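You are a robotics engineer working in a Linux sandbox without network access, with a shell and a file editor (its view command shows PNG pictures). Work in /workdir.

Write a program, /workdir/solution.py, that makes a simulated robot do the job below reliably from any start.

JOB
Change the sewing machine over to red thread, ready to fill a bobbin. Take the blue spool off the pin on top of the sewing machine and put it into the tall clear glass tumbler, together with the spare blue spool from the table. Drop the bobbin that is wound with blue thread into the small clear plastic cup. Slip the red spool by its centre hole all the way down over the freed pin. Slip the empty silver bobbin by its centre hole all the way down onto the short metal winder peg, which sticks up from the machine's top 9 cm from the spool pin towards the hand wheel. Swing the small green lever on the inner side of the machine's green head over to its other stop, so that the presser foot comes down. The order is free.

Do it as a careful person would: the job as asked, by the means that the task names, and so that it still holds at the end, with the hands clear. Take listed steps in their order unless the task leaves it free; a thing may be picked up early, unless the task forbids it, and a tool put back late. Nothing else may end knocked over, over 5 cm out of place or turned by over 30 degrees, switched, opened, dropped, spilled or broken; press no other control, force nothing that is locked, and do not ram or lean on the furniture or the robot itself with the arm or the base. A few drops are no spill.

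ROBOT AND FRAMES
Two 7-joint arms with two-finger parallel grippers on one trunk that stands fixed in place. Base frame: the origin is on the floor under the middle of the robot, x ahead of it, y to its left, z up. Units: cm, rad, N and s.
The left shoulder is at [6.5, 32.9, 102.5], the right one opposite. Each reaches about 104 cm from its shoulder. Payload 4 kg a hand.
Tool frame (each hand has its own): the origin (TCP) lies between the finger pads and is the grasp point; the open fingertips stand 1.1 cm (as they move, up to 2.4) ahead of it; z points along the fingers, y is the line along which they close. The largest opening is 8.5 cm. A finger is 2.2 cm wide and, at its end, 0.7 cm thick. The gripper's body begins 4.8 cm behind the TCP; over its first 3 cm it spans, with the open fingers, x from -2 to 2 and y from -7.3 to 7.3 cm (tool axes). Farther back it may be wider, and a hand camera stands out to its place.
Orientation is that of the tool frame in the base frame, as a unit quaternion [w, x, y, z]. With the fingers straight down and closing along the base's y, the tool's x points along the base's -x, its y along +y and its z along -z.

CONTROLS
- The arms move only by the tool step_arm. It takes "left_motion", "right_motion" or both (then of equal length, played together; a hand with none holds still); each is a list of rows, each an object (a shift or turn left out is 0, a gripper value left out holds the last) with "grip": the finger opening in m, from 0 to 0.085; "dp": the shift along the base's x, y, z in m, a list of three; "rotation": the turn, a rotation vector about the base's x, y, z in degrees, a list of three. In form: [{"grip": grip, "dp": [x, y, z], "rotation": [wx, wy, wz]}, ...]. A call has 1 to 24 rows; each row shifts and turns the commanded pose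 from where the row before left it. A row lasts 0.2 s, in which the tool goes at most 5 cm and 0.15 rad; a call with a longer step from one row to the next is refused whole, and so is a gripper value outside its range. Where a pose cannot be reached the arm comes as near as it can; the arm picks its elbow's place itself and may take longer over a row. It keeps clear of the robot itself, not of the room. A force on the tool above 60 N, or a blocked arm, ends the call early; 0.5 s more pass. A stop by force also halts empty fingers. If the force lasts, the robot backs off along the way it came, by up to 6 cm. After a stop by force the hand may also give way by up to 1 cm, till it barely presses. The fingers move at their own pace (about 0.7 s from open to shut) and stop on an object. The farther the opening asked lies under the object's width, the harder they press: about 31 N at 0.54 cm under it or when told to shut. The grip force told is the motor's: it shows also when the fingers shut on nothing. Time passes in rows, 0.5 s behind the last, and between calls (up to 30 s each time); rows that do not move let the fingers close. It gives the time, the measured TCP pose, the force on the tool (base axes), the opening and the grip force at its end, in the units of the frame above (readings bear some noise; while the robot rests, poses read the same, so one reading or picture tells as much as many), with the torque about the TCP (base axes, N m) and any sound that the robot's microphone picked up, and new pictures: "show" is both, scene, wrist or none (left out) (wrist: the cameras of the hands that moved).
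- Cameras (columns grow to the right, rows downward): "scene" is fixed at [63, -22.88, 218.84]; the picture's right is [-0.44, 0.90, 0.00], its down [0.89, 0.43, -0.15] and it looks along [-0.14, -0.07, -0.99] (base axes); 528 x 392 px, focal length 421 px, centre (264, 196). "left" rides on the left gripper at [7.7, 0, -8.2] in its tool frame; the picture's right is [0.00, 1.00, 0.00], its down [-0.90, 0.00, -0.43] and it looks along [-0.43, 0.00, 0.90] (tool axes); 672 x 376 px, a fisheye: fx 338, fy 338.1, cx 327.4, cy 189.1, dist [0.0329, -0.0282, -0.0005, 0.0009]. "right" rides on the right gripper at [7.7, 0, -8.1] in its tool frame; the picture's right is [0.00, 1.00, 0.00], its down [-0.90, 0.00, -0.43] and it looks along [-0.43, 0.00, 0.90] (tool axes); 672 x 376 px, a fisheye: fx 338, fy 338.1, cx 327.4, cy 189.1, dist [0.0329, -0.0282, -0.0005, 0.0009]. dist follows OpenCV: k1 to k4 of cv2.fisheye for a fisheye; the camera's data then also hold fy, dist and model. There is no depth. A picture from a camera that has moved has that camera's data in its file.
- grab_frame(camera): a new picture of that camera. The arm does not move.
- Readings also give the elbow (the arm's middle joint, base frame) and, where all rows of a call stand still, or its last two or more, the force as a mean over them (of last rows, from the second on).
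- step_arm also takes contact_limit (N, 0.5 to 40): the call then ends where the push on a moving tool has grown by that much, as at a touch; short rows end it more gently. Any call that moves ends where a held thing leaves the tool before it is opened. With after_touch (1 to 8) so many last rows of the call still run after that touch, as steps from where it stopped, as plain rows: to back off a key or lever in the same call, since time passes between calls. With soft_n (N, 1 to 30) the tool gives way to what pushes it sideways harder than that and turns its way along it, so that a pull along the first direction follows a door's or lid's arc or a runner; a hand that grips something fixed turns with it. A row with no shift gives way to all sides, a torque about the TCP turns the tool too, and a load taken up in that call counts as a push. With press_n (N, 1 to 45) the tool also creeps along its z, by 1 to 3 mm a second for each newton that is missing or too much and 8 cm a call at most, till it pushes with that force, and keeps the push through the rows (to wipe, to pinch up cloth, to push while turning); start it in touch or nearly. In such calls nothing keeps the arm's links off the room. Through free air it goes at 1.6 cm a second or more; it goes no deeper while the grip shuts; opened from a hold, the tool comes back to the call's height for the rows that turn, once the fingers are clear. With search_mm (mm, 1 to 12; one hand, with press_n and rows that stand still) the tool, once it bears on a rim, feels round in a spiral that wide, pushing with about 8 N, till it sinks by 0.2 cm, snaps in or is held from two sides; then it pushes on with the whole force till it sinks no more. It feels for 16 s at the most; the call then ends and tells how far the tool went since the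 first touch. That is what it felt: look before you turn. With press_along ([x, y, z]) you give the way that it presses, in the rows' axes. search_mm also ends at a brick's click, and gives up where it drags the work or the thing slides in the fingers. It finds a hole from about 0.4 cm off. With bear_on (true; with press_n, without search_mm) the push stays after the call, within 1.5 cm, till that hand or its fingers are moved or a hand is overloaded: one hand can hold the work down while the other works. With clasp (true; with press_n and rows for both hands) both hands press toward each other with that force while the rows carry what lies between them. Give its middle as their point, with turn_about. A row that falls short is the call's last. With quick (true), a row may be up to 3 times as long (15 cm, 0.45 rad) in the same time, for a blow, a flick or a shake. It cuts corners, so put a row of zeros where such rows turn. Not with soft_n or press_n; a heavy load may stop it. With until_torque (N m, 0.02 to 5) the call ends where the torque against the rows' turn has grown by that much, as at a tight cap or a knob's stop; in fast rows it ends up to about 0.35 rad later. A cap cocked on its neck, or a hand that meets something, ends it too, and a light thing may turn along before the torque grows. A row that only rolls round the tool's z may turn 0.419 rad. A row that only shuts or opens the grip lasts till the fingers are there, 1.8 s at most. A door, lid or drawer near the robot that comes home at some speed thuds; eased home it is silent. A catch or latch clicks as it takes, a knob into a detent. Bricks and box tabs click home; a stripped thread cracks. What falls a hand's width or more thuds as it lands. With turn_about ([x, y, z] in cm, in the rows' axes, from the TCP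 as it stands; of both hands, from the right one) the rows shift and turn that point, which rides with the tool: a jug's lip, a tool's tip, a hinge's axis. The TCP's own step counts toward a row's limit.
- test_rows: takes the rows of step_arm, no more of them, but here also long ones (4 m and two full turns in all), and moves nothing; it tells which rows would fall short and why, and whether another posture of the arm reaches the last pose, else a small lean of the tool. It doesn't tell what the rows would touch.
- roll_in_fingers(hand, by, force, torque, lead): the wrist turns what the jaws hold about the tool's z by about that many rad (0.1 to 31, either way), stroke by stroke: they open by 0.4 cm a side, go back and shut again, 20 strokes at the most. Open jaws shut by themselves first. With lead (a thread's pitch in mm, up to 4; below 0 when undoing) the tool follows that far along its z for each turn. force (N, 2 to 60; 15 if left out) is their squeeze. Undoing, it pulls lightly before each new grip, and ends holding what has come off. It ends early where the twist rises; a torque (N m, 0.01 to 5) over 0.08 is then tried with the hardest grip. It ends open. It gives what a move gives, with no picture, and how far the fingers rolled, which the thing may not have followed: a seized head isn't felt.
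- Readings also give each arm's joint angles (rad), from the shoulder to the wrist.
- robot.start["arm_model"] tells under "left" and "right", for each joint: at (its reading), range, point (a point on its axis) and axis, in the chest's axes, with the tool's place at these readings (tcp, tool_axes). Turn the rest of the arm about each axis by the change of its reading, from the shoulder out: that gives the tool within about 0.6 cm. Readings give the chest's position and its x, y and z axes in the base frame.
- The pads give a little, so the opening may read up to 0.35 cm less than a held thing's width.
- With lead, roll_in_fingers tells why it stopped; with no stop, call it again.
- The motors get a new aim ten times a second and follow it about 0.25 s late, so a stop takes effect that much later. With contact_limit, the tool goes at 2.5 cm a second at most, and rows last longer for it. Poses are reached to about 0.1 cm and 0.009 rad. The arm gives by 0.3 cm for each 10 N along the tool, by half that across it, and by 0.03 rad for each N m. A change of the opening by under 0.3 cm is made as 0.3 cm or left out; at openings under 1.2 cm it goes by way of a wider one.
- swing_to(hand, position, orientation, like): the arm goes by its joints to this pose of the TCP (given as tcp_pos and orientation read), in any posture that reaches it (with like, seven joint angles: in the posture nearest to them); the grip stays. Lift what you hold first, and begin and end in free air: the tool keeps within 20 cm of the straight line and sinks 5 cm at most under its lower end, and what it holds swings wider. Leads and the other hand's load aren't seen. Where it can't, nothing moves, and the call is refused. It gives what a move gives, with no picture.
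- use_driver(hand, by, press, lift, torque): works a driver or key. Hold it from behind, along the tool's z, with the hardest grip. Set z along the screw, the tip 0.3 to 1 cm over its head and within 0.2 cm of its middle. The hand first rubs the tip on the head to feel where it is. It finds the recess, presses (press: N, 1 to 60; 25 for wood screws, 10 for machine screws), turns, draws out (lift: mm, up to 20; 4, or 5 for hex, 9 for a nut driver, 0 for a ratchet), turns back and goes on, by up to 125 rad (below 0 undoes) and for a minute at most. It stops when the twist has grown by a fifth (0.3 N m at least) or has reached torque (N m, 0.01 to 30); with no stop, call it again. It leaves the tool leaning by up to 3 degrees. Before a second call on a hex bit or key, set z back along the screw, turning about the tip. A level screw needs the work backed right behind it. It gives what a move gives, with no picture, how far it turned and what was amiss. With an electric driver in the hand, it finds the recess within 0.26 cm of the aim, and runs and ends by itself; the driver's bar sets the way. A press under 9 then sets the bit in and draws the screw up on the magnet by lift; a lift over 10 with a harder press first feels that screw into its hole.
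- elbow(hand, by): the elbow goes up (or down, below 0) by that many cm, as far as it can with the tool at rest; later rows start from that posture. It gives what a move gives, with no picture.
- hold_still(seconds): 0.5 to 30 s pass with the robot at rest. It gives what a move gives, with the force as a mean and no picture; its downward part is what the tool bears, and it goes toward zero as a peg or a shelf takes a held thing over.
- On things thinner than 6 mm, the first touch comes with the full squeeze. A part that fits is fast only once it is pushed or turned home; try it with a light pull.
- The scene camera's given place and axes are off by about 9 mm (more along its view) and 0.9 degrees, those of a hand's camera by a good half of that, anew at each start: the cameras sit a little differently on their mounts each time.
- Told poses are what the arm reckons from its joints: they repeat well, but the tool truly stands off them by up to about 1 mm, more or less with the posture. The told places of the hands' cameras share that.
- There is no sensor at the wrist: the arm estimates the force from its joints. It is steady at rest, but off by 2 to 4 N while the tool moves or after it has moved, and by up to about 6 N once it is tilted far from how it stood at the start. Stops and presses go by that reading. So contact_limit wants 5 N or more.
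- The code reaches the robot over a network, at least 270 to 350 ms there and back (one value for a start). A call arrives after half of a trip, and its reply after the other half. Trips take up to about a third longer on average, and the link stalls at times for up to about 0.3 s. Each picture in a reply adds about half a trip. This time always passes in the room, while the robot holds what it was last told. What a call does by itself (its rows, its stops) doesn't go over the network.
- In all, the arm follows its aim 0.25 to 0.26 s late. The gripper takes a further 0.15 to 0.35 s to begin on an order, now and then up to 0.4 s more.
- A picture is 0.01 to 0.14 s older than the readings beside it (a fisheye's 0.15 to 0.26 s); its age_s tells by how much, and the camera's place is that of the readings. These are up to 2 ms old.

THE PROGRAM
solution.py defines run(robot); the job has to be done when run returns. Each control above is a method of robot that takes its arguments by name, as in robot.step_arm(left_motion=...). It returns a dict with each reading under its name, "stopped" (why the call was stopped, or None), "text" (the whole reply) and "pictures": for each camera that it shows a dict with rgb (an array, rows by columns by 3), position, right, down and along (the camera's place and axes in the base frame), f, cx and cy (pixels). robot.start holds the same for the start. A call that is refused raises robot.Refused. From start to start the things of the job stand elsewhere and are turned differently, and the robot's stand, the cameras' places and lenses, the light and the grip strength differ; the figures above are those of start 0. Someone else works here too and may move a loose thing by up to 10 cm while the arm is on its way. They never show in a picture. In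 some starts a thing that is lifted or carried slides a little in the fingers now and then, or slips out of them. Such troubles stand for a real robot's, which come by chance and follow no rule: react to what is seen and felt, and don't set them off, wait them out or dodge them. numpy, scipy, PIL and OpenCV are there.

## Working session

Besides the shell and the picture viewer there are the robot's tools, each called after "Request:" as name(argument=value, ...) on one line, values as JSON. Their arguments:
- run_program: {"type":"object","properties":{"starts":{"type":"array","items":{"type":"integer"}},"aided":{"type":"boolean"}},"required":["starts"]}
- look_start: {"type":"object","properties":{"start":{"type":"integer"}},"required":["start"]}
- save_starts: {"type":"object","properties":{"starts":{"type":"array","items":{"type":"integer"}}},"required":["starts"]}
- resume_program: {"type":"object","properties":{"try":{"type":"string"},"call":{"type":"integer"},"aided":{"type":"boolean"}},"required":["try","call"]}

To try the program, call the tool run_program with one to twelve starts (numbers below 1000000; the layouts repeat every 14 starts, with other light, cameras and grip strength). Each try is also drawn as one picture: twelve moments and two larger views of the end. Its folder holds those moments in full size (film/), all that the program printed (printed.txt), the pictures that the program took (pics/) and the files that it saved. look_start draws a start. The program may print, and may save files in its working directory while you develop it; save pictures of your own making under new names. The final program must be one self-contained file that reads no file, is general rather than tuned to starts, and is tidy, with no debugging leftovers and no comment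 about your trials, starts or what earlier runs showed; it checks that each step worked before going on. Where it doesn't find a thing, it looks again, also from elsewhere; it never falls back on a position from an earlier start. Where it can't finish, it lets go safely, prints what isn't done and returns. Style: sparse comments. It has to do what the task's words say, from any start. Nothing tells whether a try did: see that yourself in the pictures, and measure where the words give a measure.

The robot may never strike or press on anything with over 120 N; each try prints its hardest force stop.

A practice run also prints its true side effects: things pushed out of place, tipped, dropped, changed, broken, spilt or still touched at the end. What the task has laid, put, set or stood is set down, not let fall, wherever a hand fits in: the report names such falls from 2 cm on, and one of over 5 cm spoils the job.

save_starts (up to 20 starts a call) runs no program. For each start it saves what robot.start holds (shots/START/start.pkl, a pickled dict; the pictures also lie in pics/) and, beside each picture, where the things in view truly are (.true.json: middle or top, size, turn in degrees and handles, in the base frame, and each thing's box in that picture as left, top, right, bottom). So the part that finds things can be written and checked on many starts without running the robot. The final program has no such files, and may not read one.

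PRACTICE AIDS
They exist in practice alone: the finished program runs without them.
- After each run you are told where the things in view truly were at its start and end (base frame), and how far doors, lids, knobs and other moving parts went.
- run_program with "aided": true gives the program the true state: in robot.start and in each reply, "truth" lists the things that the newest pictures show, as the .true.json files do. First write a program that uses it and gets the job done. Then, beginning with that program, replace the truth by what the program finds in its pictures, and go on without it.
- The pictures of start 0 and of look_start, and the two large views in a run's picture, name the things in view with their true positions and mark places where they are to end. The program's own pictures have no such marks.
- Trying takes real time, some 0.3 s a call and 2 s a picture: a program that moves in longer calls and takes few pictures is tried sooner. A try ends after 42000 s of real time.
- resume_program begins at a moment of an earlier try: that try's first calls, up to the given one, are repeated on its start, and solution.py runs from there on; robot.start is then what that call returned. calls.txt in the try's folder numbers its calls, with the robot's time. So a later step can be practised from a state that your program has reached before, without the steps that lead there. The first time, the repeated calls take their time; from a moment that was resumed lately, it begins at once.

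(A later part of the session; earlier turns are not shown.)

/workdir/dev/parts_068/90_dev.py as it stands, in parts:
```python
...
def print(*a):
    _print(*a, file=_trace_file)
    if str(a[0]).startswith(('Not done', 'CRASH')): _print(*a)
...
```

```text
truly, at the end (base frame, cm): thread spool middle [72.3, 32.6, 83.7], turned 119.0 degrees; tumbler middle [71.7, 34.0, 84.6], turned -150.0 degrees; thread spool middle [70.8, 35.4, 83.7], turned -143.0 degrees; bobbin middle [85.9, 33.6, 81.0], turned -124.0 degrees; dosing cup middle [85.8, 33.9, 82.6], turned -71.0 degrees; thread spool middle [73.5, -14.2, 111.5], turned 18.0 degrees; spool pin top [73.5, -14.1, 109.1], turned -135.0 degrees; bobbin middle [66.1, -18.7, 110.0], turned 121.0 degrees; bobbin winder top [66.1, -18.7, 109.4], turned -130.0 degrees; presser foot lever middle [77.0, 0.4, 96.0], turned to -0.0 degrees (shut 0.0, open 50.0); sewing machine hand wheel middle [59.8, -25.1, 102.5], turned to -0.0 degrees (shut 0.0, open 360.0); bobbin winder spindle middle [66.1, -18.7, 109.7], turned to 4.5 degrees (shut 0.0, open 360.0); sewing machine speed dial middle [59.6, -13.7, 99.0], turned to 55.0 degrees (shut 0.0, open 110.0); bobbin winder slider middle [66.4, -14.4, 109.8], slid to 0.0 (shut 0.0, open 2.0); sewing machine power switch middle [57.6, -15.8, 90.5], turned to -0.0 degrees (shut 0.0, open 50.0); thimble middle [35.4, -7.1, 81.0], turned 135.0 degrees
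truly, parts that move: presser foot lever turns from 0 (shut) to 50 (open) degrees: 50 at the start, -0 to 50 on the way, -0 at the end; sewing machine hand wheel turns from 0 (shut) to 360 (open) degrees: -0 at the start, -0 to -0 on the way, -0 at the end; bobbin winder spindle turns from 0 (shut) to 360 (open) degrees: 0 at the start, -1.8 to 4.9 on the way, 4.5 at the end; sewing machine speed dial turns from 0 (shut) to 110 (open) degrees: 55 at the start, 55 to 55 on the way, 55 at the end; bobbin winder slider slides from 0 (shut) to 20 (open) mm: 0 at the start, 0 to 0 on the way, 0 at the end; sewing machine power switch turns from 0 (shut) to 50 (open) degrees: -0 at the start, -0 to -0 on the way, -0 at the end; sewing machine run button slides from 0 (shut) to 3 (open) mm: -0 at the start, -0 to -0 on the way, -0 at the end; bobbin cover slides from 0 (shut) to 36 (open) mm: 0 at the start, 0 to 0 on the way, 0 at the end

start 2042: the program ran to its end; ended at 498 s after 270 calls; force stops 0; side effects: none; picture: runs/069_start2042/film.png
truly, at the start (base frame, cm): thread spool middle [47.0, -57.0, 111.5], turned 90.0 degrees; tumbler middle [60.5, -25.3, 84.6], turned 138.0 degrees; thread spool middle [74.6, -29.0, 82.5], turned -88.0 degrees; bobbin middle [78.9, -32.8, 80.6], turned 112.0 degrees; dosing cup middle [86.8, -39.4, 82.6], turned 63.0 degrees; thread spool middle [40.7, -26.5, 82.5], turned -130.0 degrees; spool pin top [47.0, -57.0, 109.1], turned 180.0 degrees; bobbin middle [49.0, -33.7, 80.6], turned 115.0 degrees; bobbin winder top [38.5, -55.0, 109.4], turned 180.0 degrees; presser foot lever middle [59.7, -49.1, 97.7], turned to 50.0 degrees (shut 0.0, open 50.0); sewing machine hand wheel middle [29.6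, -55.0, 102.5], turned to -0.0 degrees (shut 0.0, open 360.0); sewing machine plug middle [25.0, -83.7, 100.0], turned -180.0 degrees; bobbin winder spindle middle [38.5, -55.0, 109.7], turned to 0.0 degrees (shut 0.0, open 360.0); bobbin winder slider middle [41.8, -52.1, 109.8], slid to 0.0 (shut 0.0, open 2.0); sewing machine speed dial middle [37.5, -46.9, 99.0], turned to 55.0 degrees (shut 0.0, open 110.0); sewing machine cord middle [28.2, -76.4, 84.1]
truly, at the end (base frame, cm): thread spool middle [61.5, -26.6, 83.7], turned 86.0 degrees; tumbler middle [60.5, -25.3, 84.6], turned 138.0 degrees; thread spool middle [59.8, -24.0, 83.7], turned -104.0 degrees; bobbin middle [87.1, -39.9, 81.0], turned -125.0 degrees; dosing cup middle [86.8, -39.4, 82.6], turned 63.0 degrees; thread spool middle [47.1, -57.0, 111.5], turned -126.0 degrees; spool pin top [47.0, -57.0, 109.1], turned -180.0 degrees; bobbin middle [38.5, -55.0, 110.0], turned 105.0 degrees; bobbin winder top [38.5, -55.0, 109.4], turned -137.0 degrees; presser foot lever middle [59.7, -49.2, 96.0], turned to -0.0 degrees (shut 0.0, open 50.0); sewing machine hand wheel middle [29.6, -55.0, 102.5], turned to 0.0 degrees (shut 0.0, open 360.0); sewing machine plug middle [25.0, -83.7, 100.0], turned -180.0 degrees; bobbin winder slider middle [41.8, -52.1, 109.8], slid to 0.0 (shut 0.0, open 2.0); sewing machine speed dial middle [37.5, -46.9, 99.0], turned to 55.0 degrees (shut 0.0, open 110.0); sewing machine cord middle [28.2, -76.4, 84.1]; thread spool middle [41.1, -81.6, 130.5], turned -169.0 degrees
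truly, parts that move: presser foot lever turns from 0 (shut) to 50 (open) degrees: 50 at the start, -0 to 50 on the way, -0 at the end; sewing machine hand wheel turns from 0 (shut) to 360 (open) degrees: -0 at the start, -0 to -0 on the way, 0 at the end; bobbin winder spindle turns from 0 (shut) to 360 (open) degrees: 0 at the start, -0.1 to 44 on the way, 42.8 at the end; bobbin winder slider slides from 0 (shut) to 20 (open) mm: 0 at the start, 0 to 0 on the way, 0 at the end; sewing machine speed dial turns from 0 (shut) to 110 (open) degrees: 55 at the start, 55 to 55 on the way, 55 at the end; sewing machine run button slides from 0 (shut) to 3 (open) mm: -0 at the start, -0 to -0 on the way, -0 at the end; sewing machine power switch turns from 0 (shut) to 50 (open) degrees: -0 at the start, -0 to -0 on the way, -0 at the end; needle drawer slides from 0 (shut) to 336 (open) mm: 0 at the start, 0 to 0 on the way, 0 at the end
```

View /workdir/runs/069_start2036/film.png

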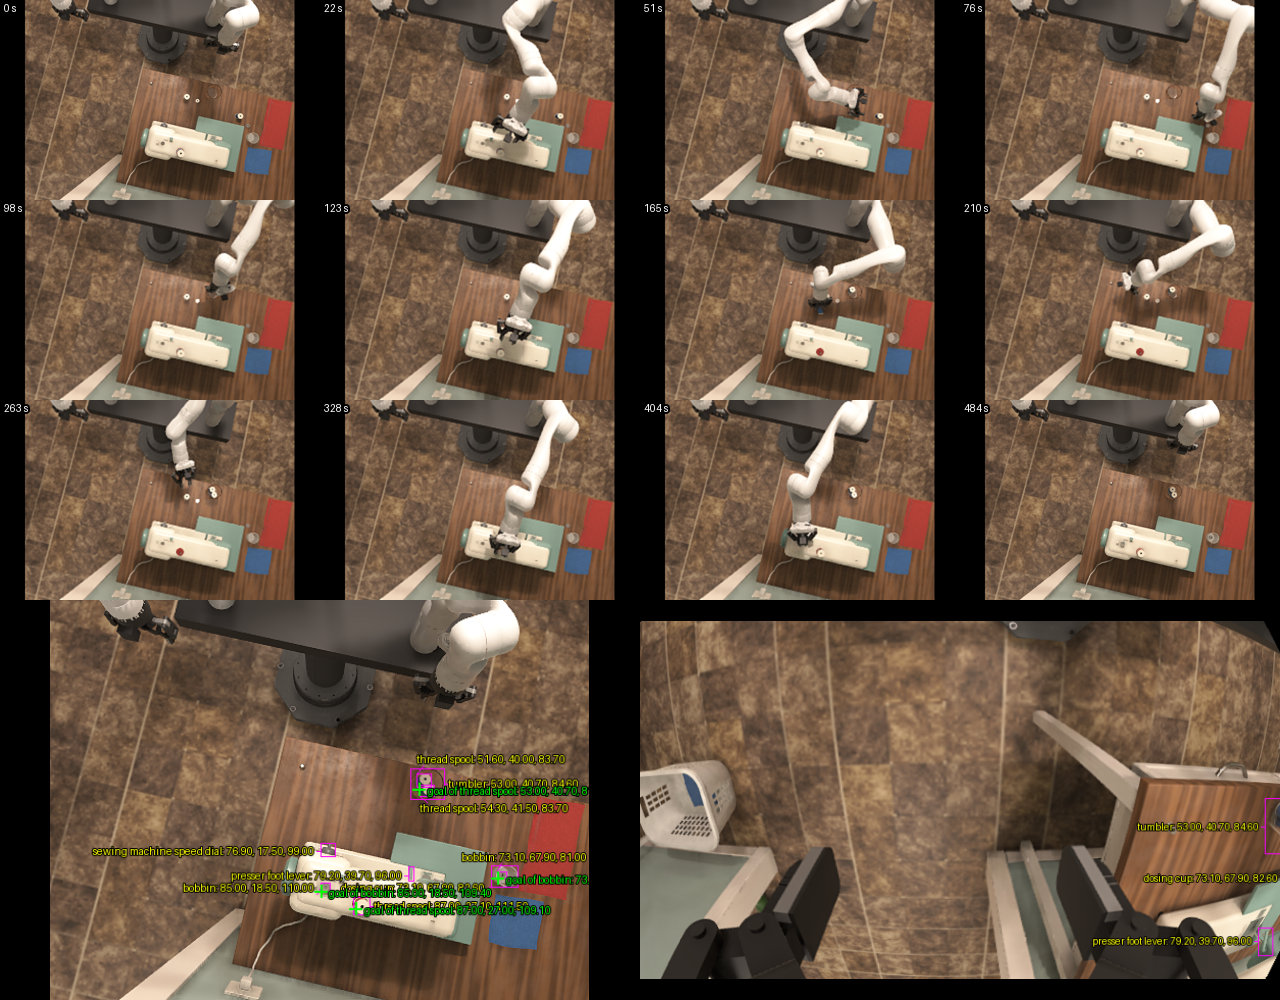

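View /workdir/runs/069_start2038/film.png

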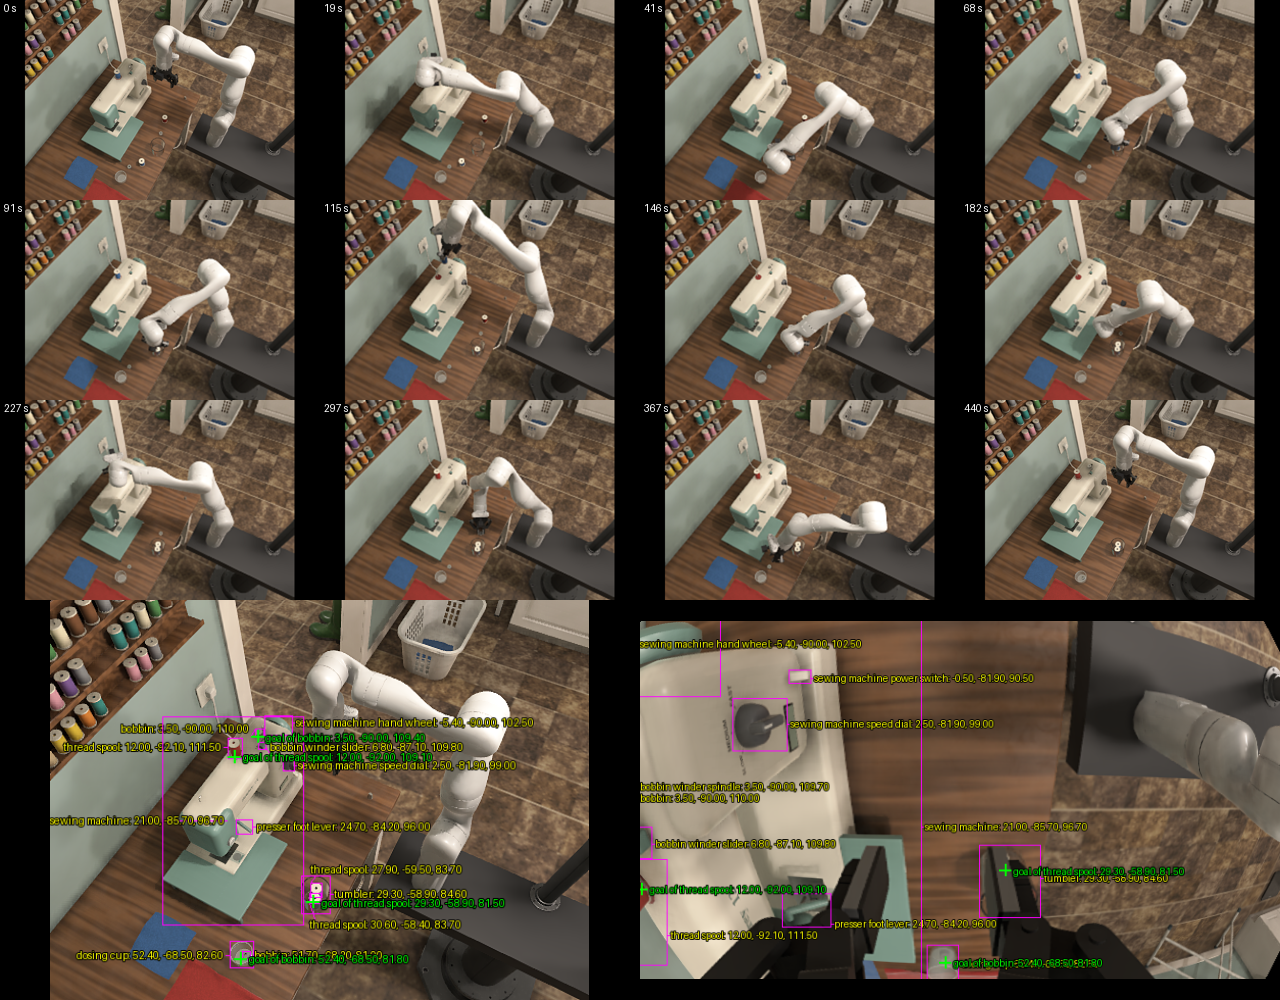

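```bash
cd /workdir && cmp solution.py dev/sol_068.py && echo same; for d in runs/068_* runs/069_*; do echo "$d: $(cat $d/printed.txt | tr '\n' ';')"; done; grep -nE "open\(|pickle|truth|import |print\(" solution.py; grep -nE "^\s*#" solution.py; python - <<'E'
import ast,re
src=open('solution.py').read(); t=ast.parse(src)
names=[n.name for n in ast.walk(t) if isinstance(n,(ast.FunctionDef,ast.ClassDef))]
names+=[x.id for n in t.body if isinstance(n,ast.Assign) for tg in n.targets for x in ast.walk(tg) if isinstance(x,ast.Name)]
print('unused:',[n for n in names if len(re.findall(r'\b'+n+r'\b',src))<2])
E
```

```text
same
runs/068_start2030: 
runs/069_start2031: 
runs/069_start2032: 
runs/069_start2033: 
runs/069_start2034: 
runs/069_start2035: 
runs/069_start2036: Trouble: the blue spool left the fingers;
runs/069_start2037: 
runs/069_start2038: Trouble: the red spool left the fingers;
runs/069_start2039: 
runs/069_start2040: 
runs/069_start2041: 
runs/069_start2042: 
6:from contextlib import suppress
7:from dataclasses import dataclass, field, replace
8:from functools import partial
9:from itertools import product
11:import cv2
12:import numpy as np
13:from scipy import ndimage
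14:from scipy.optimize import least_squares
15:from scipy.spatial.transform import Rotation
1522:            print('Trouble:', trouble)
2007:        print('Not done:', step)
119:# ---------------------------------------------------------------- pictures
177:# ---------------------------------------------------------------- shapes and kinematics
428:# ---------------------------------------------------------------- finding things
775:# ---------------------------------------------------------------- keeping track
913:                # The arm's own error changes with its posture, so the latest sighting counts most.
940:# ---------------------------------------------------------------- moving the arms
1300:# ---------------------------------------------------------------- grasps and places
1486:# ---------------------------------------------------------------- the job
1558:    # -------- looking
1673:    # -------- taking and leaving
1830:    # -------- the steps
unused: ['run']
```

Request:
run_program(starts=[2043,2044,2045,2046,2047,2048,2049,2050,2051,2052,2053,2054])

```text
start 2043: the program ran to its end; ended at 487 s after 277 calls; force stops 0; side effects: none; picture: runs/070_start2043/film.png
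truly, at the start (base frame, cm): thread spool middle [87.7, -21.2, 111.5], turned 135.0 degrees; tumbler middle [75.9, 14.1, 84.6], turned 149.0 degrees; thread spool middle [85.5, 18.6, 82.5], turned 148.0 degrees; bobbin middle [97.6, 19.4, 80.6], turned -147.0 degrees; dosing cup middle [89.9, 27.0, 82.6], turned -93.0 degrees; thread spool middle [61.8, -2.7, 82.5], turned 63.0 degrees; spool pin top [87.7, -21.2, 109.1], turned -135.0 degrees; bobbin middle [72.8, -1.0, 80.6], turned -108.0 degrees; bobbin winder top [80.3, -25.8, 109.4], turned -135.0 degrees; presser foot lever middle [91.1, -6.6, 97.7], turned to 50.0 degrees (shut 0.0, open 50.0); sewing machine hand wheel middle [73.9, -32.1, 102.5], turned to -0.0 degrees (shut 0.0, open 360.0); sewing machine speed dial middle [73.8, -20.8, 99.0], turned to 55.0 degrees (shut 0.0, open 110.0); bobbin winder spindle middle [80.3, -25.8, 109.7], turned to 0.0 degrees (shut 0.0, open 360.0); sewing machine power switch middle [71.7, -22.9, 90.5], turned to -0.0 degrees (shut 0.0, open 50.0); bobbin winder slider middle [80.5, -21.4, 109.8], slid to 0.0 (shut 0.0, open 2.0); thimble middle [49.5, -14.1, 81.0], turned 135.0 degrees
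truly, at the end (base frame, cm): thread spool middle [71.3, 6.7, 83.7], turned 124.0 degrees; tumbler middle [69.7, 6.3, 84.6], turned 148.0 degrees; thread spool middle [68.4, 6.3, 83.7], turned 137.0 degrees; bobbin middle [90.8, 26.4, 81.0], turned 77.0 degrees; dosing cup middle [90.0, 27.0, 82.6], turned -93.0 degrees; thread spool middle [87.7, -21.2, 111.5], turned 59.0 degrees; spool pin top [87.7, -21.2, 109.1], turned -135.0 degrees; bobbin middle [80.3, -25.8, 110.0], turned -136.0 degrees; bobbin winder top [80.3, -25.8, 109.4], turned -135.0 degrees; presser foot lever middle [91.2, -6.7, 96.0], turned to -0.0 degrees (shut 0.0, open 50.0); sewing machine hand wheel middle [73.9, -32.1, 102.5], turned to 0.0 degrees (shut 0.0, open 360.0); sewing machine speed dial middle [73.8, -20.8, 99.0], turned to 55.0 degrees (shut 0.0, open 110.0); bobbin winder spindle middle [80.3, -25.8, 109.7], turned to -0.3 degrees (shut 0.0, open 360.0); sewing machine power switch middle [71.7, -22.9, 90.5], turned to -0.0 degrees (shut 0.0, open 50.0); bobbin winder slider middle [80.5, -21.4, 109.8], slid to 0.0 (shut 0.0, open 2.0); thimble middle [49.5, -14.1, 81.0], turned 135.0 degrees
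truly, parts that move: presser foot lever turns from 0 (shut) to 50 (open) degrees: 50 at the start, -0 to 50 on the way, -0 at the end; sewing machine hand wheel turns from 0 (shut) to 360 (open) degrees: -0 at the start, -0 to -0 on the way, 0 at the end; sewing machine speed dial turns from 0 (shut) to 110 (open) degrees: 55 at the start, 55 to 55 on the way, 55 at the end; bobbin winder spindle turns from 0 (shut) to 360 (open) degrees: 0 at the start, -1.5 to 0 on the way, -0.3 at the end; sewing machine power switch turns from 0 (shut) to 50 (open) degrees: -0 at the start, -0 to -0 on the way, -0 at the end; bobbin winder slider slides from 0 (shut) to 20 (open) mm: 0 at the start, 0 to 0 on the way, 0 at the end; needle drawer slides from 0 (shut) to 336 (open) mm: 0 at the start, 0 to 0 on the way, 0 at the end; sewing machine run button slides from 0 (shut) to 3 (open) mm: -0 at the start, -0 to -0 on the way, -0 at the end

start 2044: the program ran to its end; ended at 391 s after 240 calls; force stops 0; side effects: none; picture: runs/070_start2044/film.png
truly, at the start (base frame, cm): thread spool middle [52.0, -52.0, 111.5], turned 90.0 degrees; tumbler middle [88.9, -18.0, 84.6], turned 84.0 degrees; thread spool middle [78.2, -22.9, 82.5], turned -9.0 degrees; bobbin middle [85.1, -26.9, 80.6], turned -78.0 degrees; dosing cup middle [93.6, -37.4, 82.6], turned -104.0 degrees; thread spool middle [46.3, -19.3, 82.5], turned 103.0 degrees; spool pin top [52.0, -52.0, 109.1], turned 180.0 degrees; bobbin middle [57.9, -20.8, 80.6], turned 95.0 degrees; bobbin winder top [43.5, -50.0, 109.4], turned 180.0 degrees; presser foot lever middle [64.7, -44.1, 97.7], turned to 50.0 degrees (shut 0.0, open 50.0); sewing machine plug middle [30.0, -78.7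, 100.0], turned -180.0 degrees; sewing machine hand wheel middle [34.6, -50.0, 102.5], turned to -0.0 degrees (shut 0.0, open 360.0); bobbin winder spindle middle [43.5, -50.0, 109.7], turned to 0.0 degrees (shut 0.0, open 360.0); sewing machine cord middle [33.2, -71.4, 84.1]; bobbin winder slider middle [46.8, -47.1, 109.8], slid to 0.0 (shut 0.0, open 2.0); sewing machine speed dial middle [42.5, -41.9, 99.0], turned to 55.0 degrees (shut 0.0, open 110.0)
truly, at the end (base frame, cm): thread spool middle [90.5, -17.6, 83.7], turned 103.0 degrees; tumbler middle [88.9, -18.0, 84.6], turned 84.0 degrees; thread spool middle [87.4, -18.3, 83.7], turned 6.0 degrees; bobbin middle [94.3, -37.4, 81.3], turned 27.0 degrees; dosing cup middle [93.6, -37.4, 82.6], turned -104.0 degrees; thread spool middle [52.0, -52.0, 111.5], turned 88.0 degrees; spool pin top [52.0, -52.0, 109.1], turned -180.0 degrees; bobbin middle [43.5, -50.0, 110.0], turned 45.0 degrees; bobbin winder top [43.5, -50.0, 109.4], turned 178.0 degrees; presser foot lever middle [64.7, -44.2, 96.0], turned to -0.0 degrees (shut 0.0, open 50.0); sewing machine plug middle [30.0, -78.7, 100.0], turned -180.0 degrees; sewing machine hand wheel middle [34.6, -50.0, 102.5], turned to -0.0 degrees (shut 0.0, open 360.0); sewing machine cord middle [33.2, -71.4, 84.1]; bobbin winder slider middle [46.8, -47.1, 109.8], slid to 0.0 (shut 0.0, open 2.0); sewing machine speed dial middle [42.5, -41.9, 99.0], turned to 55.0 degrees (shut 0.0, open 110.0); sewing machine power switch middle [39.5, -41.9, 90.5], turned to -0.0 degrees (shut 0.0, open 50.0)
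truly, parts that move: presser foot lever turns from 0 (shut) to 50 (open) degrees: 50 at the start, -0 to 50 on the way, -0 at the end; sewing machine hand wheel turns from 0 (shut) to 360 (open) degrees: -0 at the start, -0 to -0 on the way, -0 at the end; bobbin winder spindle turns from 0 (shut) to 360 (open) degrees: 0 at the start, -2.1 to 0 on the way, -2.1 at the end; bobbin winder slider slides from 0 (shut) to 20 (open) mm: 0 at the start, 0 to 0 on the way, 0 at the end; sewing machine speed dial turns from 0 (shut) to 110 (open) degrees: 55 at the start, 55 to 55 on the way, 55 at the end; sewing machine power switch turns from 0 (shut) to 50 (open) degrees: -0 at the start, -0 to -0 on the way, -0 at the end; needle drawer slides from 0 (shut) to 336 (open) mm: 0 at the start, 0 to 0 on the way, 0 at the end; sewing machine run button slides from 0 (shut) to 3 (open) mm: -0 at the start, -0 to -0 on the way, -0 at the end

start 2045: the program ran to its end; ended at 408 s after 247 calls; force stops 0; side effects: none; picture: runs/070_start2045/film.png
truly, at the start (base frame, cm): thread spool middle [80.6, -42.4, 111.5], turned 135.0 degrees; tumbler middle [64.6, -8.3, 84.6], turned 132.0 degrees; thread spool middle [78.8, -4.8, 82.5], turned 161.0 degrees; bobbin middle [88.4, -3.5, 80.6], turned 135.0 degrees; dosing cup middle [84.5, 3.5, 82.6], turned 65.0 degrees; thread spool middle [54.7, -18.6, 82.5], turned -88.0 degrees; spool pin top [80.6, -42.4, 109.1], turned -135.0 degrees; bobbin middle [61.6, -15.8, 80.6], turned -40.0 degrees; bobbin winder top [73.2, -47.0, 109.4], turned -135.0 degrees; presser foot lever middle [84.0, -27.8, 97.7], turned to 50.0 degrees (shut 0.0, open 50.0); thimble middle [42.4, -35.4, 81.0],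 turned 135.0 degrees; sewing machine speed dial middle [66.7, -42.0, 99.0], turned to 55.0 degrees (shut 0.0, open 110.0); sewing machine power switch middle [64.6, -44.1, 90.5], turned to -0.0 degrees (shut 0.0, open 50.0); sewing machine hand wheel middle [66.9, -53.3, 102.5], turned to -0.0 degrees (shut 0.0, open 360.0); bobbin winder slider middle [73.5, -42.6, 109.8], slid to 0.0 (shut 0.0, open 2.0); bobbin winder spindle middle [73.2, -47.0, 109.7], turned to 0.0 degrees (shut 0.0, open 360.0)
truly, at the end (base frame, cm): thread spool middle [65.9, -9.1, 83.7], turned 116.0 degrees; tumbler middle [64.6, -8.3, 84.6], turned 132.0 degrees; thread spool middle [63.3, -7.4, 83.7], turned 153.0 degrees; bobbin middle [84.4, 3.7, 81.0], turned 135.0 degrees; dosing cup middle [84.5, 3.6, 82.6], turned 65.0 degrees; thread spool middle [80.6, -42.4, 111.5], turned -69.0 degrees; spool pin top [80.6, -42.4, 109.1], turned -135.0 degrees; bobbin middle [73.2, -47.0, 110.0], turned -82.0 degrees; bobbin winder top [73.2, -47.0, 109.4], turned -136.0 degrees; presser foot lever middle [84.1, -27.9, 96.0], turned to -0.0 degrees (shut 0.0, open 50.0); thimble middle [42.4, -35.4, 81.0], turned 135.0 degrees; sewing machine speed dial middle [66.7, -42.0, 99.0], turned to 55.0 degrees (shut 0.0, open 110.0); sewing machine power switch middle [64.6, -44.1, 90.5], turned to -0.0 degrees (shut 0.0, open 50.0); sewing machine hand wheel middle [66.9, -53.3, 102.5], turned to 0.0 degrees (shut 0.0, open 360.0); bobbin winder slider middle [73.5, -42.6, 109.8], slid to 0.0 (shut 0.0, open 2.0)
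truly, parts that move: presser foot lever turns from 0 (shut) to 50 (open) degrees: 50 at the start, -0 to 50 on the way, -0 at the end; sewing machine speed dial turns from 0 (shut) to 110 (open) degrees: 55 at the start, 55 to 55 on the way, 55 at the end; sewing machine power switch turns from 0 (shut) to 50 (open) degrees: -0 at the start, -0 to -0 on the way, -0 at the end; sewing machine hand wheel turns from 0 (shut) to 360 (open) degrees: -0 at the start, -0 to -0 on the way, 0 at the end; bobbin winder slider slides from 0 (shut) to 20 (open) mm: 0 at the start, 0 to 0 on the way, 0 at the end; bobbin winder spindle turns from 0 (shut) to 360 (open) degrees: 0 at the start, -0.9 to 0 on the way, -0.9 at the end; sewing machine run button slides from 0 (shut) to 3 (open) mm: -0 at the start, -0 to -0 on the way, -0 at the end; needle drawer slides from 0 (shut) to 336 (open) mm: 0 at the start, 0 to 0 on the way, 0 at the end

start 2046: the program ran to its end; ended at 407 s after 241 calls; force stops 0; side effects: none; picture: runs/070_start2046/film.png
truly, at the start (base frame, cm): thread spool middle [66.5, -63.6, 111.5], turned 135.0 degrees; tumbler middle [54.7, -28.3, 84.6], turned -110.0 degrees; thread spool middle [65.9, -23.1, 82.5], turned -90.0 degrees; bobbin middle [70.3, -25.0, 80.6], turned -138.0 degrees; dosing cup middle [75.4, -14.3, 82.6], turned 58.0 degrees; thread spool middle [40.0, -40.8, 82.5], turned -164.0 degrees; spool pin top [66.5, -63.6, 109.1], turned -135.0 degrees; bobbin middle [43.5, -35.4, 80.6], turned -166.0 degrees; bobbin winder top [59.0, -68.2, 109.4], turned -135.0 degrees; presser foot lever middle [69.9, -49.1, 97.7], turned to 50.0 degrees (shut 0.0, open 50.0); thimble middle [28.3, -56.6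, 81.0], turned 135.0 degrees; sewing machine speed dial middle [52.6, -63.2, 99.0], turned to 55.0 degrees (shut 0.0, open 110.0); sewing machine hand wheel middle [52.7, -74.6, 102.5], turned to -0.0 degrees (shut 0.0, open 360.0); sewing machine power switch middle [50.5, -65.3, 90.5], turned to -0.0 degrees (shut 0.0, open 50.0); bobbin winder spindle middle [59.0, -68.2, 109.7], turned to 0.0 degrees (shut 0.0, open 360.0); bobbin winder slider middle [59.3, -63.9, 109.8], slid to 0.0 (shut 0.0, open 2.0)
truly, at the end (base frame, cm): thread spool middle [55.0, -29.9, 83.7], turned 69.0 degrees; tumbler middle [54.7, -28.2, 84.6], turned -112.0 degrees; thread spool middle [54.4, -26.6, 83.7], turned -114.0 degrees; bobbin middle [75.4, -14.2, 81.0], turned -115.0 degrees; dosing cup middle [75.4, -14.3, 82.6], turned 58.0 degrees; thread spool middle [66.5, -63.6, 111.5], turned -114.0 degrees; spool pin top [66.5, -63.6, 109.1], turned -135.0 degrees; bobbin middle [59.1, -68.2, 110.0], turned -175.0 degrees; bobbin winder top [59.0, -68.2, 109.4], turned -140.0 degrees; presser foot lever middle [70.0, -49.1, 96.0], turned to -0.0 degrees (shut 0.0, open 50.0); thimble middle [28.3, -56.6, 81.0], turned 135.0 degrees; sewing machine speed dial middle [52.6, -63.2, 99.0], turned to 55.0 degrees (shut 0.0, open 110.0); sewing machine hand wheel middle [52.7, -74.6, 102.5], turned to -0.0 degrees (shut 0.0, open 360.0); sewing machine power switch middle [50.5, -65.3, 90.5], turned to -0.0 degrees (shut 0.0, open 50.0); bobbin winder slider middle [59.3, -63.9, 109.8], slid to 0.0 (shut 0.0, open 2.0)
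truly, parts that move: presser foot lever turns from 0 (shut) to 50 (open) degrees: 50 at the start, -0 to 50 on the way, -0 at the end; sewing machine speed dial turns from 0 (shut) to 110 (open) degrees: 55 at the start, 55 to 55 on the way, 55 at the end; sewing machine hand wheel turns from 0 (shut) to 360 (open) degrees: -0 at the start, -0 to -0 on the way, -0 at the end; sewing machine power switch turns from 0 (shut) to 50 (open) degrees: -0 at the start, -0 to -0 on the way, -0 at the end; bobbin winder spindle turns from 0 (shut) to 360 (open) degrees: 0 at the start, -5 to 0 on the way, -5 at the end; bobbin winder slider slides from 0 (shut) to 20 (open) mm: 0 at the start, 0 to 0 on the way, 0 at the end; sewing machine run button slides from 0 (shut) to 3 (open) mm: -0 at the start, -0 to -0 on the way, -0 at the end; bobbin cover slides from 0 (shut) to 36 (open) mm: 0 at the start, 0 to 0 on the way, 0 at the end

start 2047: the program ran to its end; ended at 416 s after 249 calls; force stops 0; side effects: none; picture: runs/070_start2047/film.png
truly, at the start (base frame, cm): thread spool middle [27.0, -87.0, 111.5], turned 90.0 degrees; tumbler middle [39.8, -59.8, 84.6], turned -176.0 degrees; thread spool middle [56.9, -56.0, 82.5], turned -73.0 degrees; bobbin middle [63.3, -66.1, 80.6], turned 96.0 degrees; dosing cup middle [65.4, -59.0, 82.6], turned 169.0 degrees; thread spool middle [19.8, -51.7, 82.5], turned 80.0 degrees; spool pin top [27.0, -87.0, 109.1], turned 180.0 degrees; bobbin middle [36.2, -52.8, 80.6], turned -55.0 degrees; bobbin winder top [18.5, -85.0, 109.4], turned 180.0 degrees; presser foot lever middle [39.7, -79.1, 97.7], turned to 50.0 degrees (shut 0.0, open 50.0); sewing machine speed dial middle [17.5,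 -76.9, 99.0], turned to 55.0 degrees (shut 0.0, open 110.0); sewing machine hand wheel middle [9.6, -85.0, 102.5], turned to -0.0 degrees (shut 0.0, open 360.0); bobbin winder slider middle [21.8, -82.1, 109.8], slid to 0.0 (shut 0.0, open 2.0); bobbin winder spindle middle [18.5, -85.0, 109.7], turned to 0.0 degrees (shut 0.0, open 360.0); sewing machine power switch middle [14.5, -76.9, 90.5], turned to -0.0 degrees (shut 0.0, open 50.0); thimble middle [5.0, -55.0, 81.0], turned 90.0 degrees
truly, at the end (base frame, cm): thread spool middle [40.9, -61.0, 83.7], turned 119.0 degrees; tumbler middle [39.8, -59.8, 84.6], turned -177.0 degrees; thread spool middle [38.6, -58.6, 83.7], turned -47.0 degrees; bobbin middle [65.4, -59.6, 81.3], turned 151.0 degrees; dosing cup middle [65.4, -59.0, 82.6], turned 169.0 degrees; thread spool middle [27.1, -87.0, 111.5], turned 117.0 degrees; spool pin top [27.0, -87.0, 109.1], turned -180.0 degrees; bobbin middle [18.5, -85.0, 110.0], turned -60.0 degrees; bobbin winder top [18.5, -85.0, 109.4], turned 179.0 degrees; presser foot lever middle [39.7, -79.2, 96.0], turned to -0.0 degrees (shut 0.0, open 50.0); sewing machine speed dial middle [17.5, -76.9, 99.0], turned to 55.0 degrees (shut 0.0, open 110.0); sewing machine hand wheel middle [9.6, -85.0, 102.5], turned to 0.0 degrees (shut 0.0, open 360.0); bobbin winder slider middle [21.8, -82.1, 109.8], slid to 0.0 (shut 0.0, open 2.0); bobbin winder spindle middle [18.5, -85.0, 109.7], turned to -0.7 degrees (shut 0.0, open 360.0); sewing machine power switch middle [14.5, -76.9, 90.5], turned to -0.0 degrees (shut 0.0, open 50.0); thimble middle [5.0, -55.0, 81.0], turned 90.0 degrees
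truly, parts that move: presser foot lever turns from 0 (shut) to 50 (open) degrees: 50 at the start, -0 to 50 on the way, -0 at the end; sewing machine speed dial turns from 0 (shut) to 110 (open) degrees: 55 at the start, 55 to 55 on the way, 55 at the end; sewing machine hand wheel turns from 0 (shut) to 360 (open) degrees: -0 at the start, -0 to -0 on the way, 0 at the end; bobbin winder slider slides from 0 (shut) to 20 (open) mm: 0 at the start, 0 to 0 on the way, 0 at the end; bobbin winder spindle turns from 0 (shut) to 360 (open) degrees: 0 at the start, -0.7 to 0.1 on the way, -0.7 at the end; sewing machine power switch turns from 0 (shut) to 50 (open) degrees: -0 at the start, -0 to -0 on the way, -0 at the end; sewing machine run button slides from 0 (shut) to 3 (open) mm: -0 at the start, -0 to -0 on the way, -0 at the end; bobbin cover slides from 0 (shut) to 36 (open) mm: 0 at the start, 0 to 0 on the way, 0 at the end

start 2048: the program ran to its end; ended at 420 s after 250 calls; force stops 0; side effects: none; picture: runs/070_start2048/film.png
truly, at the start (base frame, cm): thread spool middle [47.0, -57.0, 111.5], turned 90.0 degrees; tumbler middle [63.7, -22.8, 84.6], turned 169.0 degrees; thread spool middle [72.0, -24.5, 82.5], turned 80.0 degrees; bobbin middle [83.9, -26.7, 80.6], turned -144.0 degrees; dosing cup middle [88.2, -43.0, 82.6], turned -64.0 degrees; thread spool middle [44.2, -22.6, 82.5], turned -134.0 degrees; spool pin top [47.0, -57.0, 109.1], turned 180.0 degrees; bobbin middle [50.0, -29.4, 80.6], turned 167.0 degrees; bobbin winder top [38.5, -55.0, 109.4], turned 180.0 degrees; presser foot lever middle [59.7, -49.1, 97.7], turned to 50.0 degrees (shut 0.0, open 50.0); sewing machine hand wheel middle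 [29.6, -55.0, 102.5], turned to -0.0 degrees (shut 0.0, open 360.0); sewing machine plug middle [25.0, -83.7, 100.0], turned -180.0 degrees; bobbin winder spindle middle [38.5, -55.0, 109.7], turned to 0.0 degrees (shut 0.0, open 360.0); bobbin winder slider middle [41.8, -52.1, 109.8], slid to 0.0 (shut 0.0, open 2.0); sewing machine speed dial middle [37.5, -46.9, 99.0], turned to 55.0 degrees (shut 0.0, open 110.0); sewing machine cord middle [28.2, -76.4, 84.1]
truly, at the end (base frame, cm): thread spool middle [65.3, -23.0, 83.7], turned 132.0 degrees; tumbler middle [63.7, -22.8, 84.6], turned 170.0 degrees; thread spool middle [62.2, -22.4, 83.7], turned 87.0 degrees; bobbin middle [88.3, -42.6, 81.3], turned 103.0 degrees; dosing cup middle [88.2, -43.0, 82.6], turned -65.0 degrees; thread spool middle [47.0, -56.9, 111.5], turned -135.0 degrees; spool pin top [47.0, -57.0, 109.1], turned -180.0 degrees; bobbin middle [38.5, -55.0, 110.0], turned 135.0 degrees; bobbin winder top [38.5, -55.0, 109.4], turned -174.0 degrees; presser foot lever middle [59.7, -49.2, 96.0], turned to -0.0 degrees (shut 0.0, open 50.0); sewing machine hand wheel middle [29.6, -55.0, 102.5], turned to 0.0 degrees (shut 0.0, open 360.0); sewing machine plug middle [25.0, -83.7, 100.0], turned -180.0 degrees; bobbin winder slider middle [41.8, -52.1, 109.8], slid to 0.0 (shut 0.0, open 2.0); sewing machine speed dial middle [37.5, -46.9, 99.0], turned to 55.0 degrees (shut 0.0, open 110.0); sewing machine cord middle [28.2, -76.4, 84.1]; thread spool middle [41.1, -81.6, 130.5], turned -169.0 degrees
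truly, parts that move: presser foot lever turns from 0 (shut) to 50 (open) degrees: 50 at the start, -0 to 50 on the way, -0 at the end; sewing machine hand wheel turns from 0 (shut) to 360 (open) degrees: -0 at the start, -0 to -0 on the way, 0 at the end; bobbin winder spindle turns from 0 (shut) to 360 (open) degrees: 0 at the start, -1.7 to 8.2 on the way, 5.6 at the end; bobbin winder slider slides from 0 (shut) to 20 (open) mm: 0 at the start, 0 to 0 on the way, 0 at the end; sewing machine speed dial turns from 0 (shut) to 110 (open) degrees: 55 at the start, 55 to 55 on the way, 55 at the end; sewing machine run button slides from 0 (shut) to 3 (open) mm: -0 at the start, -0 to -0 on the way, -0 at the end; sewing machine power switch turns from 0 (shut) to 50 (open) degrees: -0 at the start, -0 to -0 on the way, -0 at the end; needle drawer slides from 0 (shut) to 336 (open) mm: 0 at the start, 0 to 0 on the way, 0 at the end

start 2049: the program ran to its end; ended at 443 s after 268 calls; force stops 0; side effects: none; picture: runs/070_start2049/film.png
truly, at the start (base frame, cm): thread spool middle [73.5, -56.6, 111.5], turned 135.0 degrees; tumbler middle [69.7, -11.7, 84.6], turned 48.0 degrees; thread spool middle [72.6, -19.3, 82.5], turned -156.0 degrees; bobbin middle [79.7, -16.2, 80.6], turned -67.0 degrees; dosing cup middle [80.4, -7.4, 82.6], turned -106.0 degrees; thread spool middle [52.8, -36.8, 82.5], turned -9.0 degrees; spool pin top [73.5, -56.6, 109.1], turned -135.0 degrees; bobbin middle [56.9, -28.5, 80.6], turned 72.0 degrees; bobbin winder top [66.1, -61.2, 109.4], turned -135.0 degrees; presser foot lever middle [76.9, -42.0, 97.7], turned to 50.0 degrees (shut 0.0, open 50.0); sewing machine speed dial middle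 [59.6, -56.1, 99.0], turned to 55.0 degrees (shut 0.0, open 110.0); thimble middle [35.4, -49.5, 81.0], turned 135.0 degrees; bobbin winder slider middle [66.4, -56.8, 109.8], slid to 0.0 (shut 0.0, open 2.0); sewing machine power switch middle [57.6, -58.3, 90.5], turned to -0.0 degrees (shut 0.0, open 50.0); bobbin winder spindle middle [66.1, -61.2, 109.7], turned to 0.0 degrees (shut 0.0, open 360.0); sewing machine hand wheel middle [59.8, -67.5, 102.5], turned to -0.0 degrees (shut 0.0, open 360.0)
truly, at the end (base frame, cm): thread spool middle [70.0, -10.1, 83.7], turned -133.0 degrees; tumbler middle [69.6, -11.7, 84.6], turned 48.0 degrees; thread spool middle [69.3, -13.1, 83.7], turned -165.0 degrees; bobbin middle [81.0, -8.4, 81.0], turned -23.0 degrees; dosing cup middle [80.4, -7.4, 82.6], turned -106.0 degrees; thread spool middle [73.5, -56.6, 111.5], turned -57.0 degrees; spool pin top [73.5, -56.6, 109.1], turned -135.0 degrees; bobbin middle [66.1, -61.2, 110.0], turned 29.0 degrees; bobbin winder top [66.1, -61.2, 109.4], turned -131.0 degrees; presser foot lever middle [77.0, -42.1, 96.0], turned to -0.0 degrees (shut 0.0, open 50.0); sewing machine speed dial middle [59.6, -56.1, 99.0], turned to 55.0 degrees (shut 0.0, open 110.0); thimble middle [35.4, -49.5, 81.0], turned 135.0 degrees; bobbin winder slider middle [66.4, -56.8, 109.8], slid to 0.0 (shut 0.0, open 2.0); sewing machine power switch middle [57.6, -58.3, 90.5], turned to -0.0 degrees (shut 0.0, open 50.0); sewing machine hand wheel middle [59.8, -67.5, 102.5], turned to 0.0 degrees (shut 0.0, open 360.0)
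truly, parts that move: presser foot lever turns from 0 (shut) to 50 (open) degrees: 50 at the start, -0 to 50 on the way, -0 at the end; sewing machine speed dial turns from 0 (shut) to 110 (open) degrees: 55 at the start, 55 to 55 on the way, 55 at the end; bobbin winder slider slides from 0 (shut) to 20 (open) mm: 0 at the start, 0 to 0 on the way, 0 at the end; sewing machine power switch turns from 0 (shut) to 50 (open) degrees: -0 at the start, -0 to -0 on the way, -0 at the end; bobbin winder spindle turns from 0 (shut) to 360 (open) degrees: 0 at the start, -0.2 to 4.4 on the way, 4.3 at the end; sewing machine hand wheel turns from 0 (shut) to 360 (open) degrees: -0 at the start, -0 to -0 on the way, 0 at the end; sewing machine run button slides from 0 (shut) to 3 (open) mm: -0 at the start, -0 to -0 on the way, -0 at the end; bobbin cover slides from 0 (shut) to 36 (open) mm: 0 at the start, 0 to 0 on the way, 0 at the end

start 2050: the program ran to its end; ended at 498 s after 294 calls; force stops 0; side effects: none; picture: runs/070_start2050/film.png
truly, at the start (base frame, cm): thread spool middle [87.0, 27.0, 111.5], turned 180.0 degrees; tumbler middle [53.0, 40.7, 84.6], turned 85.0 degrees; thread spool middle [62.7, 58.5, 82.5], turned 3.0 degrees; bobbin middle [66.8, 65.1, 80.6], turned 83.0 degrees; dosing cup middle [73.1, 67.9, 82.6], turned -119.0 degrees; thread spool middle [58.6, 26.8, 82.5], turned -163.0 degrees; spool pin top [87.0, 27.0, 109.1], turned -90.0 degrees; bobbin middle [59.1, 33.7, 80.6], turned -144.0 degrees; bobbin winder top [85.0, 18.5, 109.4], turned -90.0 degrees; presser foot lever middle [79.1, 39.7, 97.7], turned to 50.0 degrees (shut 0.0, open 50.0); sewing machine speed dial middle [76.9, 17.5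, 99.0], turned to 55.0 degrees (shut 0.0, open 110.0)
truly, at the end (base frame, cm): thread spool middle [54.0, 41.4, 83.7], turned -142.0 degrees; tumbler middle [53.0, 40.7, 84.6], turned 85.0 degrees; thread spool middle [51.5, 39.8, 83.7], turned -10.0 degrees; bobbin middle [73.6, 67.5, 81.0], turned 86.0 degrees; dosing cup middle [73.0, 67.9, 82.6], turned -119.0 degrees; thread spool middle [87.0, 27.0, 111.5], turned 168.0 degrees; spool pin top [87.0, 27.0, 109.1], turned -90.0 degrees; bobbin middle [85.0, 18.5, 110.0], turned -164.0 degrees; bobbin winder top [85.0, 18.5, 109.4], turned -71.0 degrees; presser foot lever middle [79.2, 39.7, 96.0], turned to -0.0 degrees (shut 0.0, open 50.0); sewing machine speed dial middle [76.9, 17.5, 99.0], turned to 55.0 degrees (shut 0.0, open 110.0); sewing machine run button middle [78.1, 46.0, 98.5], slid to -0.0 (shut 0.0, open 0.3)
truly, parts that move: presser foot lever turns from 0 (shut) to 50 (open) degrees: 50 at the start, -0 to 50 on the way, -0 at the end; sewing machine speed dial turns from 0 (shut) to 110 (open) degrees: 55 at the start, 55 to 55 on the way, 55 at the end; sewing machine run button slides from 0 (shut) to 3 (open) mm: -0 at the start, -0 to -0 on the way, -0 at the end; bobbin winder slider slides from 0 (shut) to 20 (open) mm: 0 at the start, 0 to 0 on the way, 0 at the end; bobbin winder spindle turns from 0 (shut) to 360 (open) degrees: 0 at the start, -2 to 19.9 on the way, 19.2 at the end; sewing machine hand wheel turns from 0 (shut) to 360 (open) degrees: -0 at the start, -0 to -0 on the way, -0 at the end; sewing machine power switch turns from 0 (shut) to 50 (open) degrees: -0 at the start, -0 to -0 on the way, -0 at the end; needle drawer slides from 0 (shut) to 336 (open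) mm: 0 at the start, 0 to 0 on the way, 0 at the end
Trouble: the blue bobbin left the fingers

start 2051: the program ran to its end; ended at 413 s after 251 calls; force stops 0; side effects: none; picture: runs/070_start2051/film.png
truly, at the start (base frame, cm): thread spool middle [46.0, 77.1, 111.5], turned -135.0 degrees; tumbler middle [13.9, 66.4, 84.6], turned 39.0 degrees; thread spool middle [8.3, 75.0, 82.5], turned -147.0 degrees; bobbin middle [4.7, 84.6, 80.6], turned -107.0 degrees; dosing cup middle [-1.8, 75.0, 82.6], turned 14.0 degrees; thread spool middle [24.5, 56.7, 82.5], turned 173.0 degrees; spool pin top [46.0, 77.1, 109.1], turned -45.0 degrees; bobbin middle [16.8, 56.4, 80.6], turned 165.0 degrees; bobbin winder top [50.6, 69.6, 109.4], turned -45.0 degrees; presser foot lever middle [31.4, 80.5, 97.7], turned to 50.0 degrees (shut 0.0, open 50.0); sewing machine run button middle [26.3, 84.2, 98.5], slid to -0.0 (shut 0.0, open 0.3); bobbin winder slider middle [46.2, 69.9, 109.8], slid to 0.0 (shut 0.0, open 2.0); sewing machine speed dial middle [45.5, 63.2, 99.0], turned to 55.0 degrees (shut 0.0, open 110.0); bobbin cover middle [26.7, 84.0, 87.6], slid to 0.0 (shut 0.0, open 3.6); sewing machine middle [35.2, 79.0, 96.7], turned -45.0 degrees; bobbin winder spindle middle [50.6, 69.6, 109.7], turned to 0.0 degrees (shut 0.0, open 360.0)
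truly, at the end (base frame, cm): thread spool middle [12.4, 66.9, 83.7], turned -30.0 degrees; tumbler middle [13.9, 66.4, 84.6], turned 39.0 degrees; thread spool middle [15.5, 65.9, 83.7], turned -134.0 degrees; bobbin middle [-2.7, 75.9, 81.0], turned -142.0 degrees; dosing cup middle [-1.8, 75.0, 82.6], turned 14.0 degrees; thread spool middle [45.9, 77.0, 111.5], turned 130.0 degrees; spool pin top [46.0, 77.1, 109.1], turned -45.0 degrees; bobbin middle [50.6, 69.7, 110.0], turned 105.0 degrees; bobbin winder top [50.6, 69.7, 109.4], turned -51.0 degrees; presser foot lever middle [31.5, 80.6, 96.0], turned to -0.0 degrees (shut 0.0, open 50.0); sewing machine run button middle [26.3, 84.2, 98.5], slid to -0.0 (shut 0.0, open 0.3); bobbin winder slider middle [46.2, 69.9, 109.8], slid to 0.0 (shut 0.0, open 2.0); sewing machine speed dial middle [45.5, 63.2, 99.0], turned to 55.0 degrees (shut 0.0, open 110.0); bobbin cover middle [26.7, 84.0, 87.6], slid to 0.0 (shut 0.0, open 3.6); sewing machine middle [35.2, 79.0, 96.7], turned -45.0 degrees; bobbin winder spindle middle [50.6, 69.7, 109.7], turned to -6.4 degrees (shut 0.0, open 360.0)
truly, parts that move: presser foot lever turns from 0 (shut) to 50 (open) degrees: 50 at the start, -0 to 50 on the way, -0 at the end; sewing machine run button slides from 0 (shut) to 3 (open) mm: -0 at the start, -0 to -0 on the way, -0 at the end; bobbin winder slider slides from 0 (shut) to 20 (open) mm: 0 at the start, 0 to 0 on the way, 0 at the end; sewing machine speed dial turns from 0 (shut) to 110 (open) degrees: 55 at the start, 55 to 55 on the way, 55 at the end; bobbin cover slides from 0 (shut) to 36 (open) mm: 0 at the start, 0 to 0 on the way, 0 at the end; bobbin winder spindle turns from 0 (shut) to 360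 (open) degrees: 0 at the start, -6.5 to 0 on the way, -6.4 at the end; sewing machine hand wheel turns from 0 (shut) to 360 (open) degrees: -0 at the start, -0 to -0 on the way, -0 at the end; sewing machine power switch turns from 0 (shut) to 50 (open) degrees: -0 at the start, -0 to -0 on the way, -0 at the end

start 2052: the program ran to its end; ended at 419 s after 241 calls; force stops 0; side effects: none; picture: runs/070_start2052/film.png
truly, at the start (base frame, cm): thread spool middle [12.0, -92.0, 111.5], turned 90.0 degrees; tumbler middle [29.2, -58.9, 84.6], turned 178.0 degrees; thread spool middle [40.1, -63.0, 82.5], turned -115.0 degrees; bobbin middle [45.0, -68.3, 80.6], turned -1.0 degrees; dosing cup middle [52.4, -68.5, 82.6], turned 57.0 degrees; thread spool middle [10.5, -64.2, 82.5], turned 152.0 degrees; spool pin top [12.0, -92.0, 109.1], turned 180.0 degrees; bobbin middle [19.2, -62.3, 80.6], turned -15.0 degrees; bobbin winder top [3.5, -90.0, 109.4], turned 180.0 degrees; presser foot lever middle [24.7, -84.1, 97.7], turned to 50.0 degrees (shut 0.0, open 50.0); bobbin winder slider middle [6.8, -87.1, 109.8], slid to 0.0 (shut 0.0, open 2.0); sewing machine speed dial middle [2.5, -81.9, 99.0], turned to 55.0 degrees (shut 0.0, open 110.0); bobbin winder spindle middle [3.5, -90.0, 109.7], turned to 0.0 degrees (shut 0.0, open 360.0); sewing machine hand wheel middle [-5.4, -90.0, 102.5], turned to -0.0 degrees (shut 0.0, open 360.0); sewing machine power switch middle [-0.5, -81.9, 90.5], turned to -0.0 degrees (shut 0.0, open 50.0); sewing machine middle [21.0, -85.8, 96.7], turned 180.0 degrees
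truly, at the end (base frame, cm): thread spool middle [29.2, -60.4, 83.7], turned 91.0 degrees; tumbler middle [29.2, -58.9, 84.6], turned 178.0 degrees; thread spool middle [29.2, -57.4, 83.7], turned -138.0 degrees; bobbin middle [51.8, -69.4, 81.0], turned 112.0 degrees; dosing cup middle [52.4, -68.5, 82.6], turned 57.0 degrees; thread spool middle [12.1, -92.0, 111.5], turned 100.0 degrees; spool pin top [12.0, -92.0, 109.1], turned -180.0 degrees; bobbin middle [3.5, -90.0, 110.0], turned -62.0 degrees; bobbin winder top [3.5, -90.0, 109.4], turned 175.0 degrees; presser foot lever middle [24.7, -84.2, 96.0], turned to -0.0 degrees (shut 0.0, open 50.0); bobbin winder slider middle [6.8, -87.1, 109.8], slid to 0.0 (shut 0.0, open 2.0); sewing machine speed dial middle [2.5, -81.9, 99.0], turned to 55.0 degrees (shut 0.0, open 110.0); bobbin winder spindle middle [3.5, -90.0, 109.7], turned to -4.6 degrees (shut 0.0, open 360.0); sewing machine hand wheel middle [-5.4, -90.0, 102.5], turned to -0.0 degrees (shut 0.0, open 360.0); sewing machine power switch middle [-0.5, -81.9, 90.5], turned to -0.0 degrees (shut 0.0, open 50.0); sewing machine middle [21.0, -85.8, 96.7], turned -180.0 degrees
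truly, parts that move: presser foot lever turns from 0 (shut) to 50 (open) degrees: 50 at the start, -0 to 50 on the way, -0 at the end; bobbin winder slider slides from 0 (shut) to 20 (open) mm: 0 at the start, 0 to 0 on the way, 0 at the end; sewing machine speed dial turns from 0 (shut) to 110 (open) degrees: 55 at the start, 55 to 55 on the way, 55 at the end; bobbin winder spindle turns from 0 (shut) to 360 (open) degrees: 0 at the start, -4.6 to 0 on the way, -4.6 at the end; sewing machine hand wheel turns from 0 (shut) to 360 (open) degrees: -0 at the start, -0 to -0 on the way, -0 at the end; sewing machine power switch turns from 0 (shut) to 50 (open) degrees: -0 at the start, -0 to -0 on the way, -0 at the end; sewing machine run button slides from 0 (shut) to 3 (open) mm: -0 at the start, -0 to -0 on the way, -0 at the end; bobbin cover slides from 0 (shut) to 36 (open) mm: 0 at the start, 0 to 0 on the way, 0 at the end

start 2053: the program ran to its end; ended at 437 s after 250 calls; force stops 0; side effects: none; picture: runs/070_start2053/film.png
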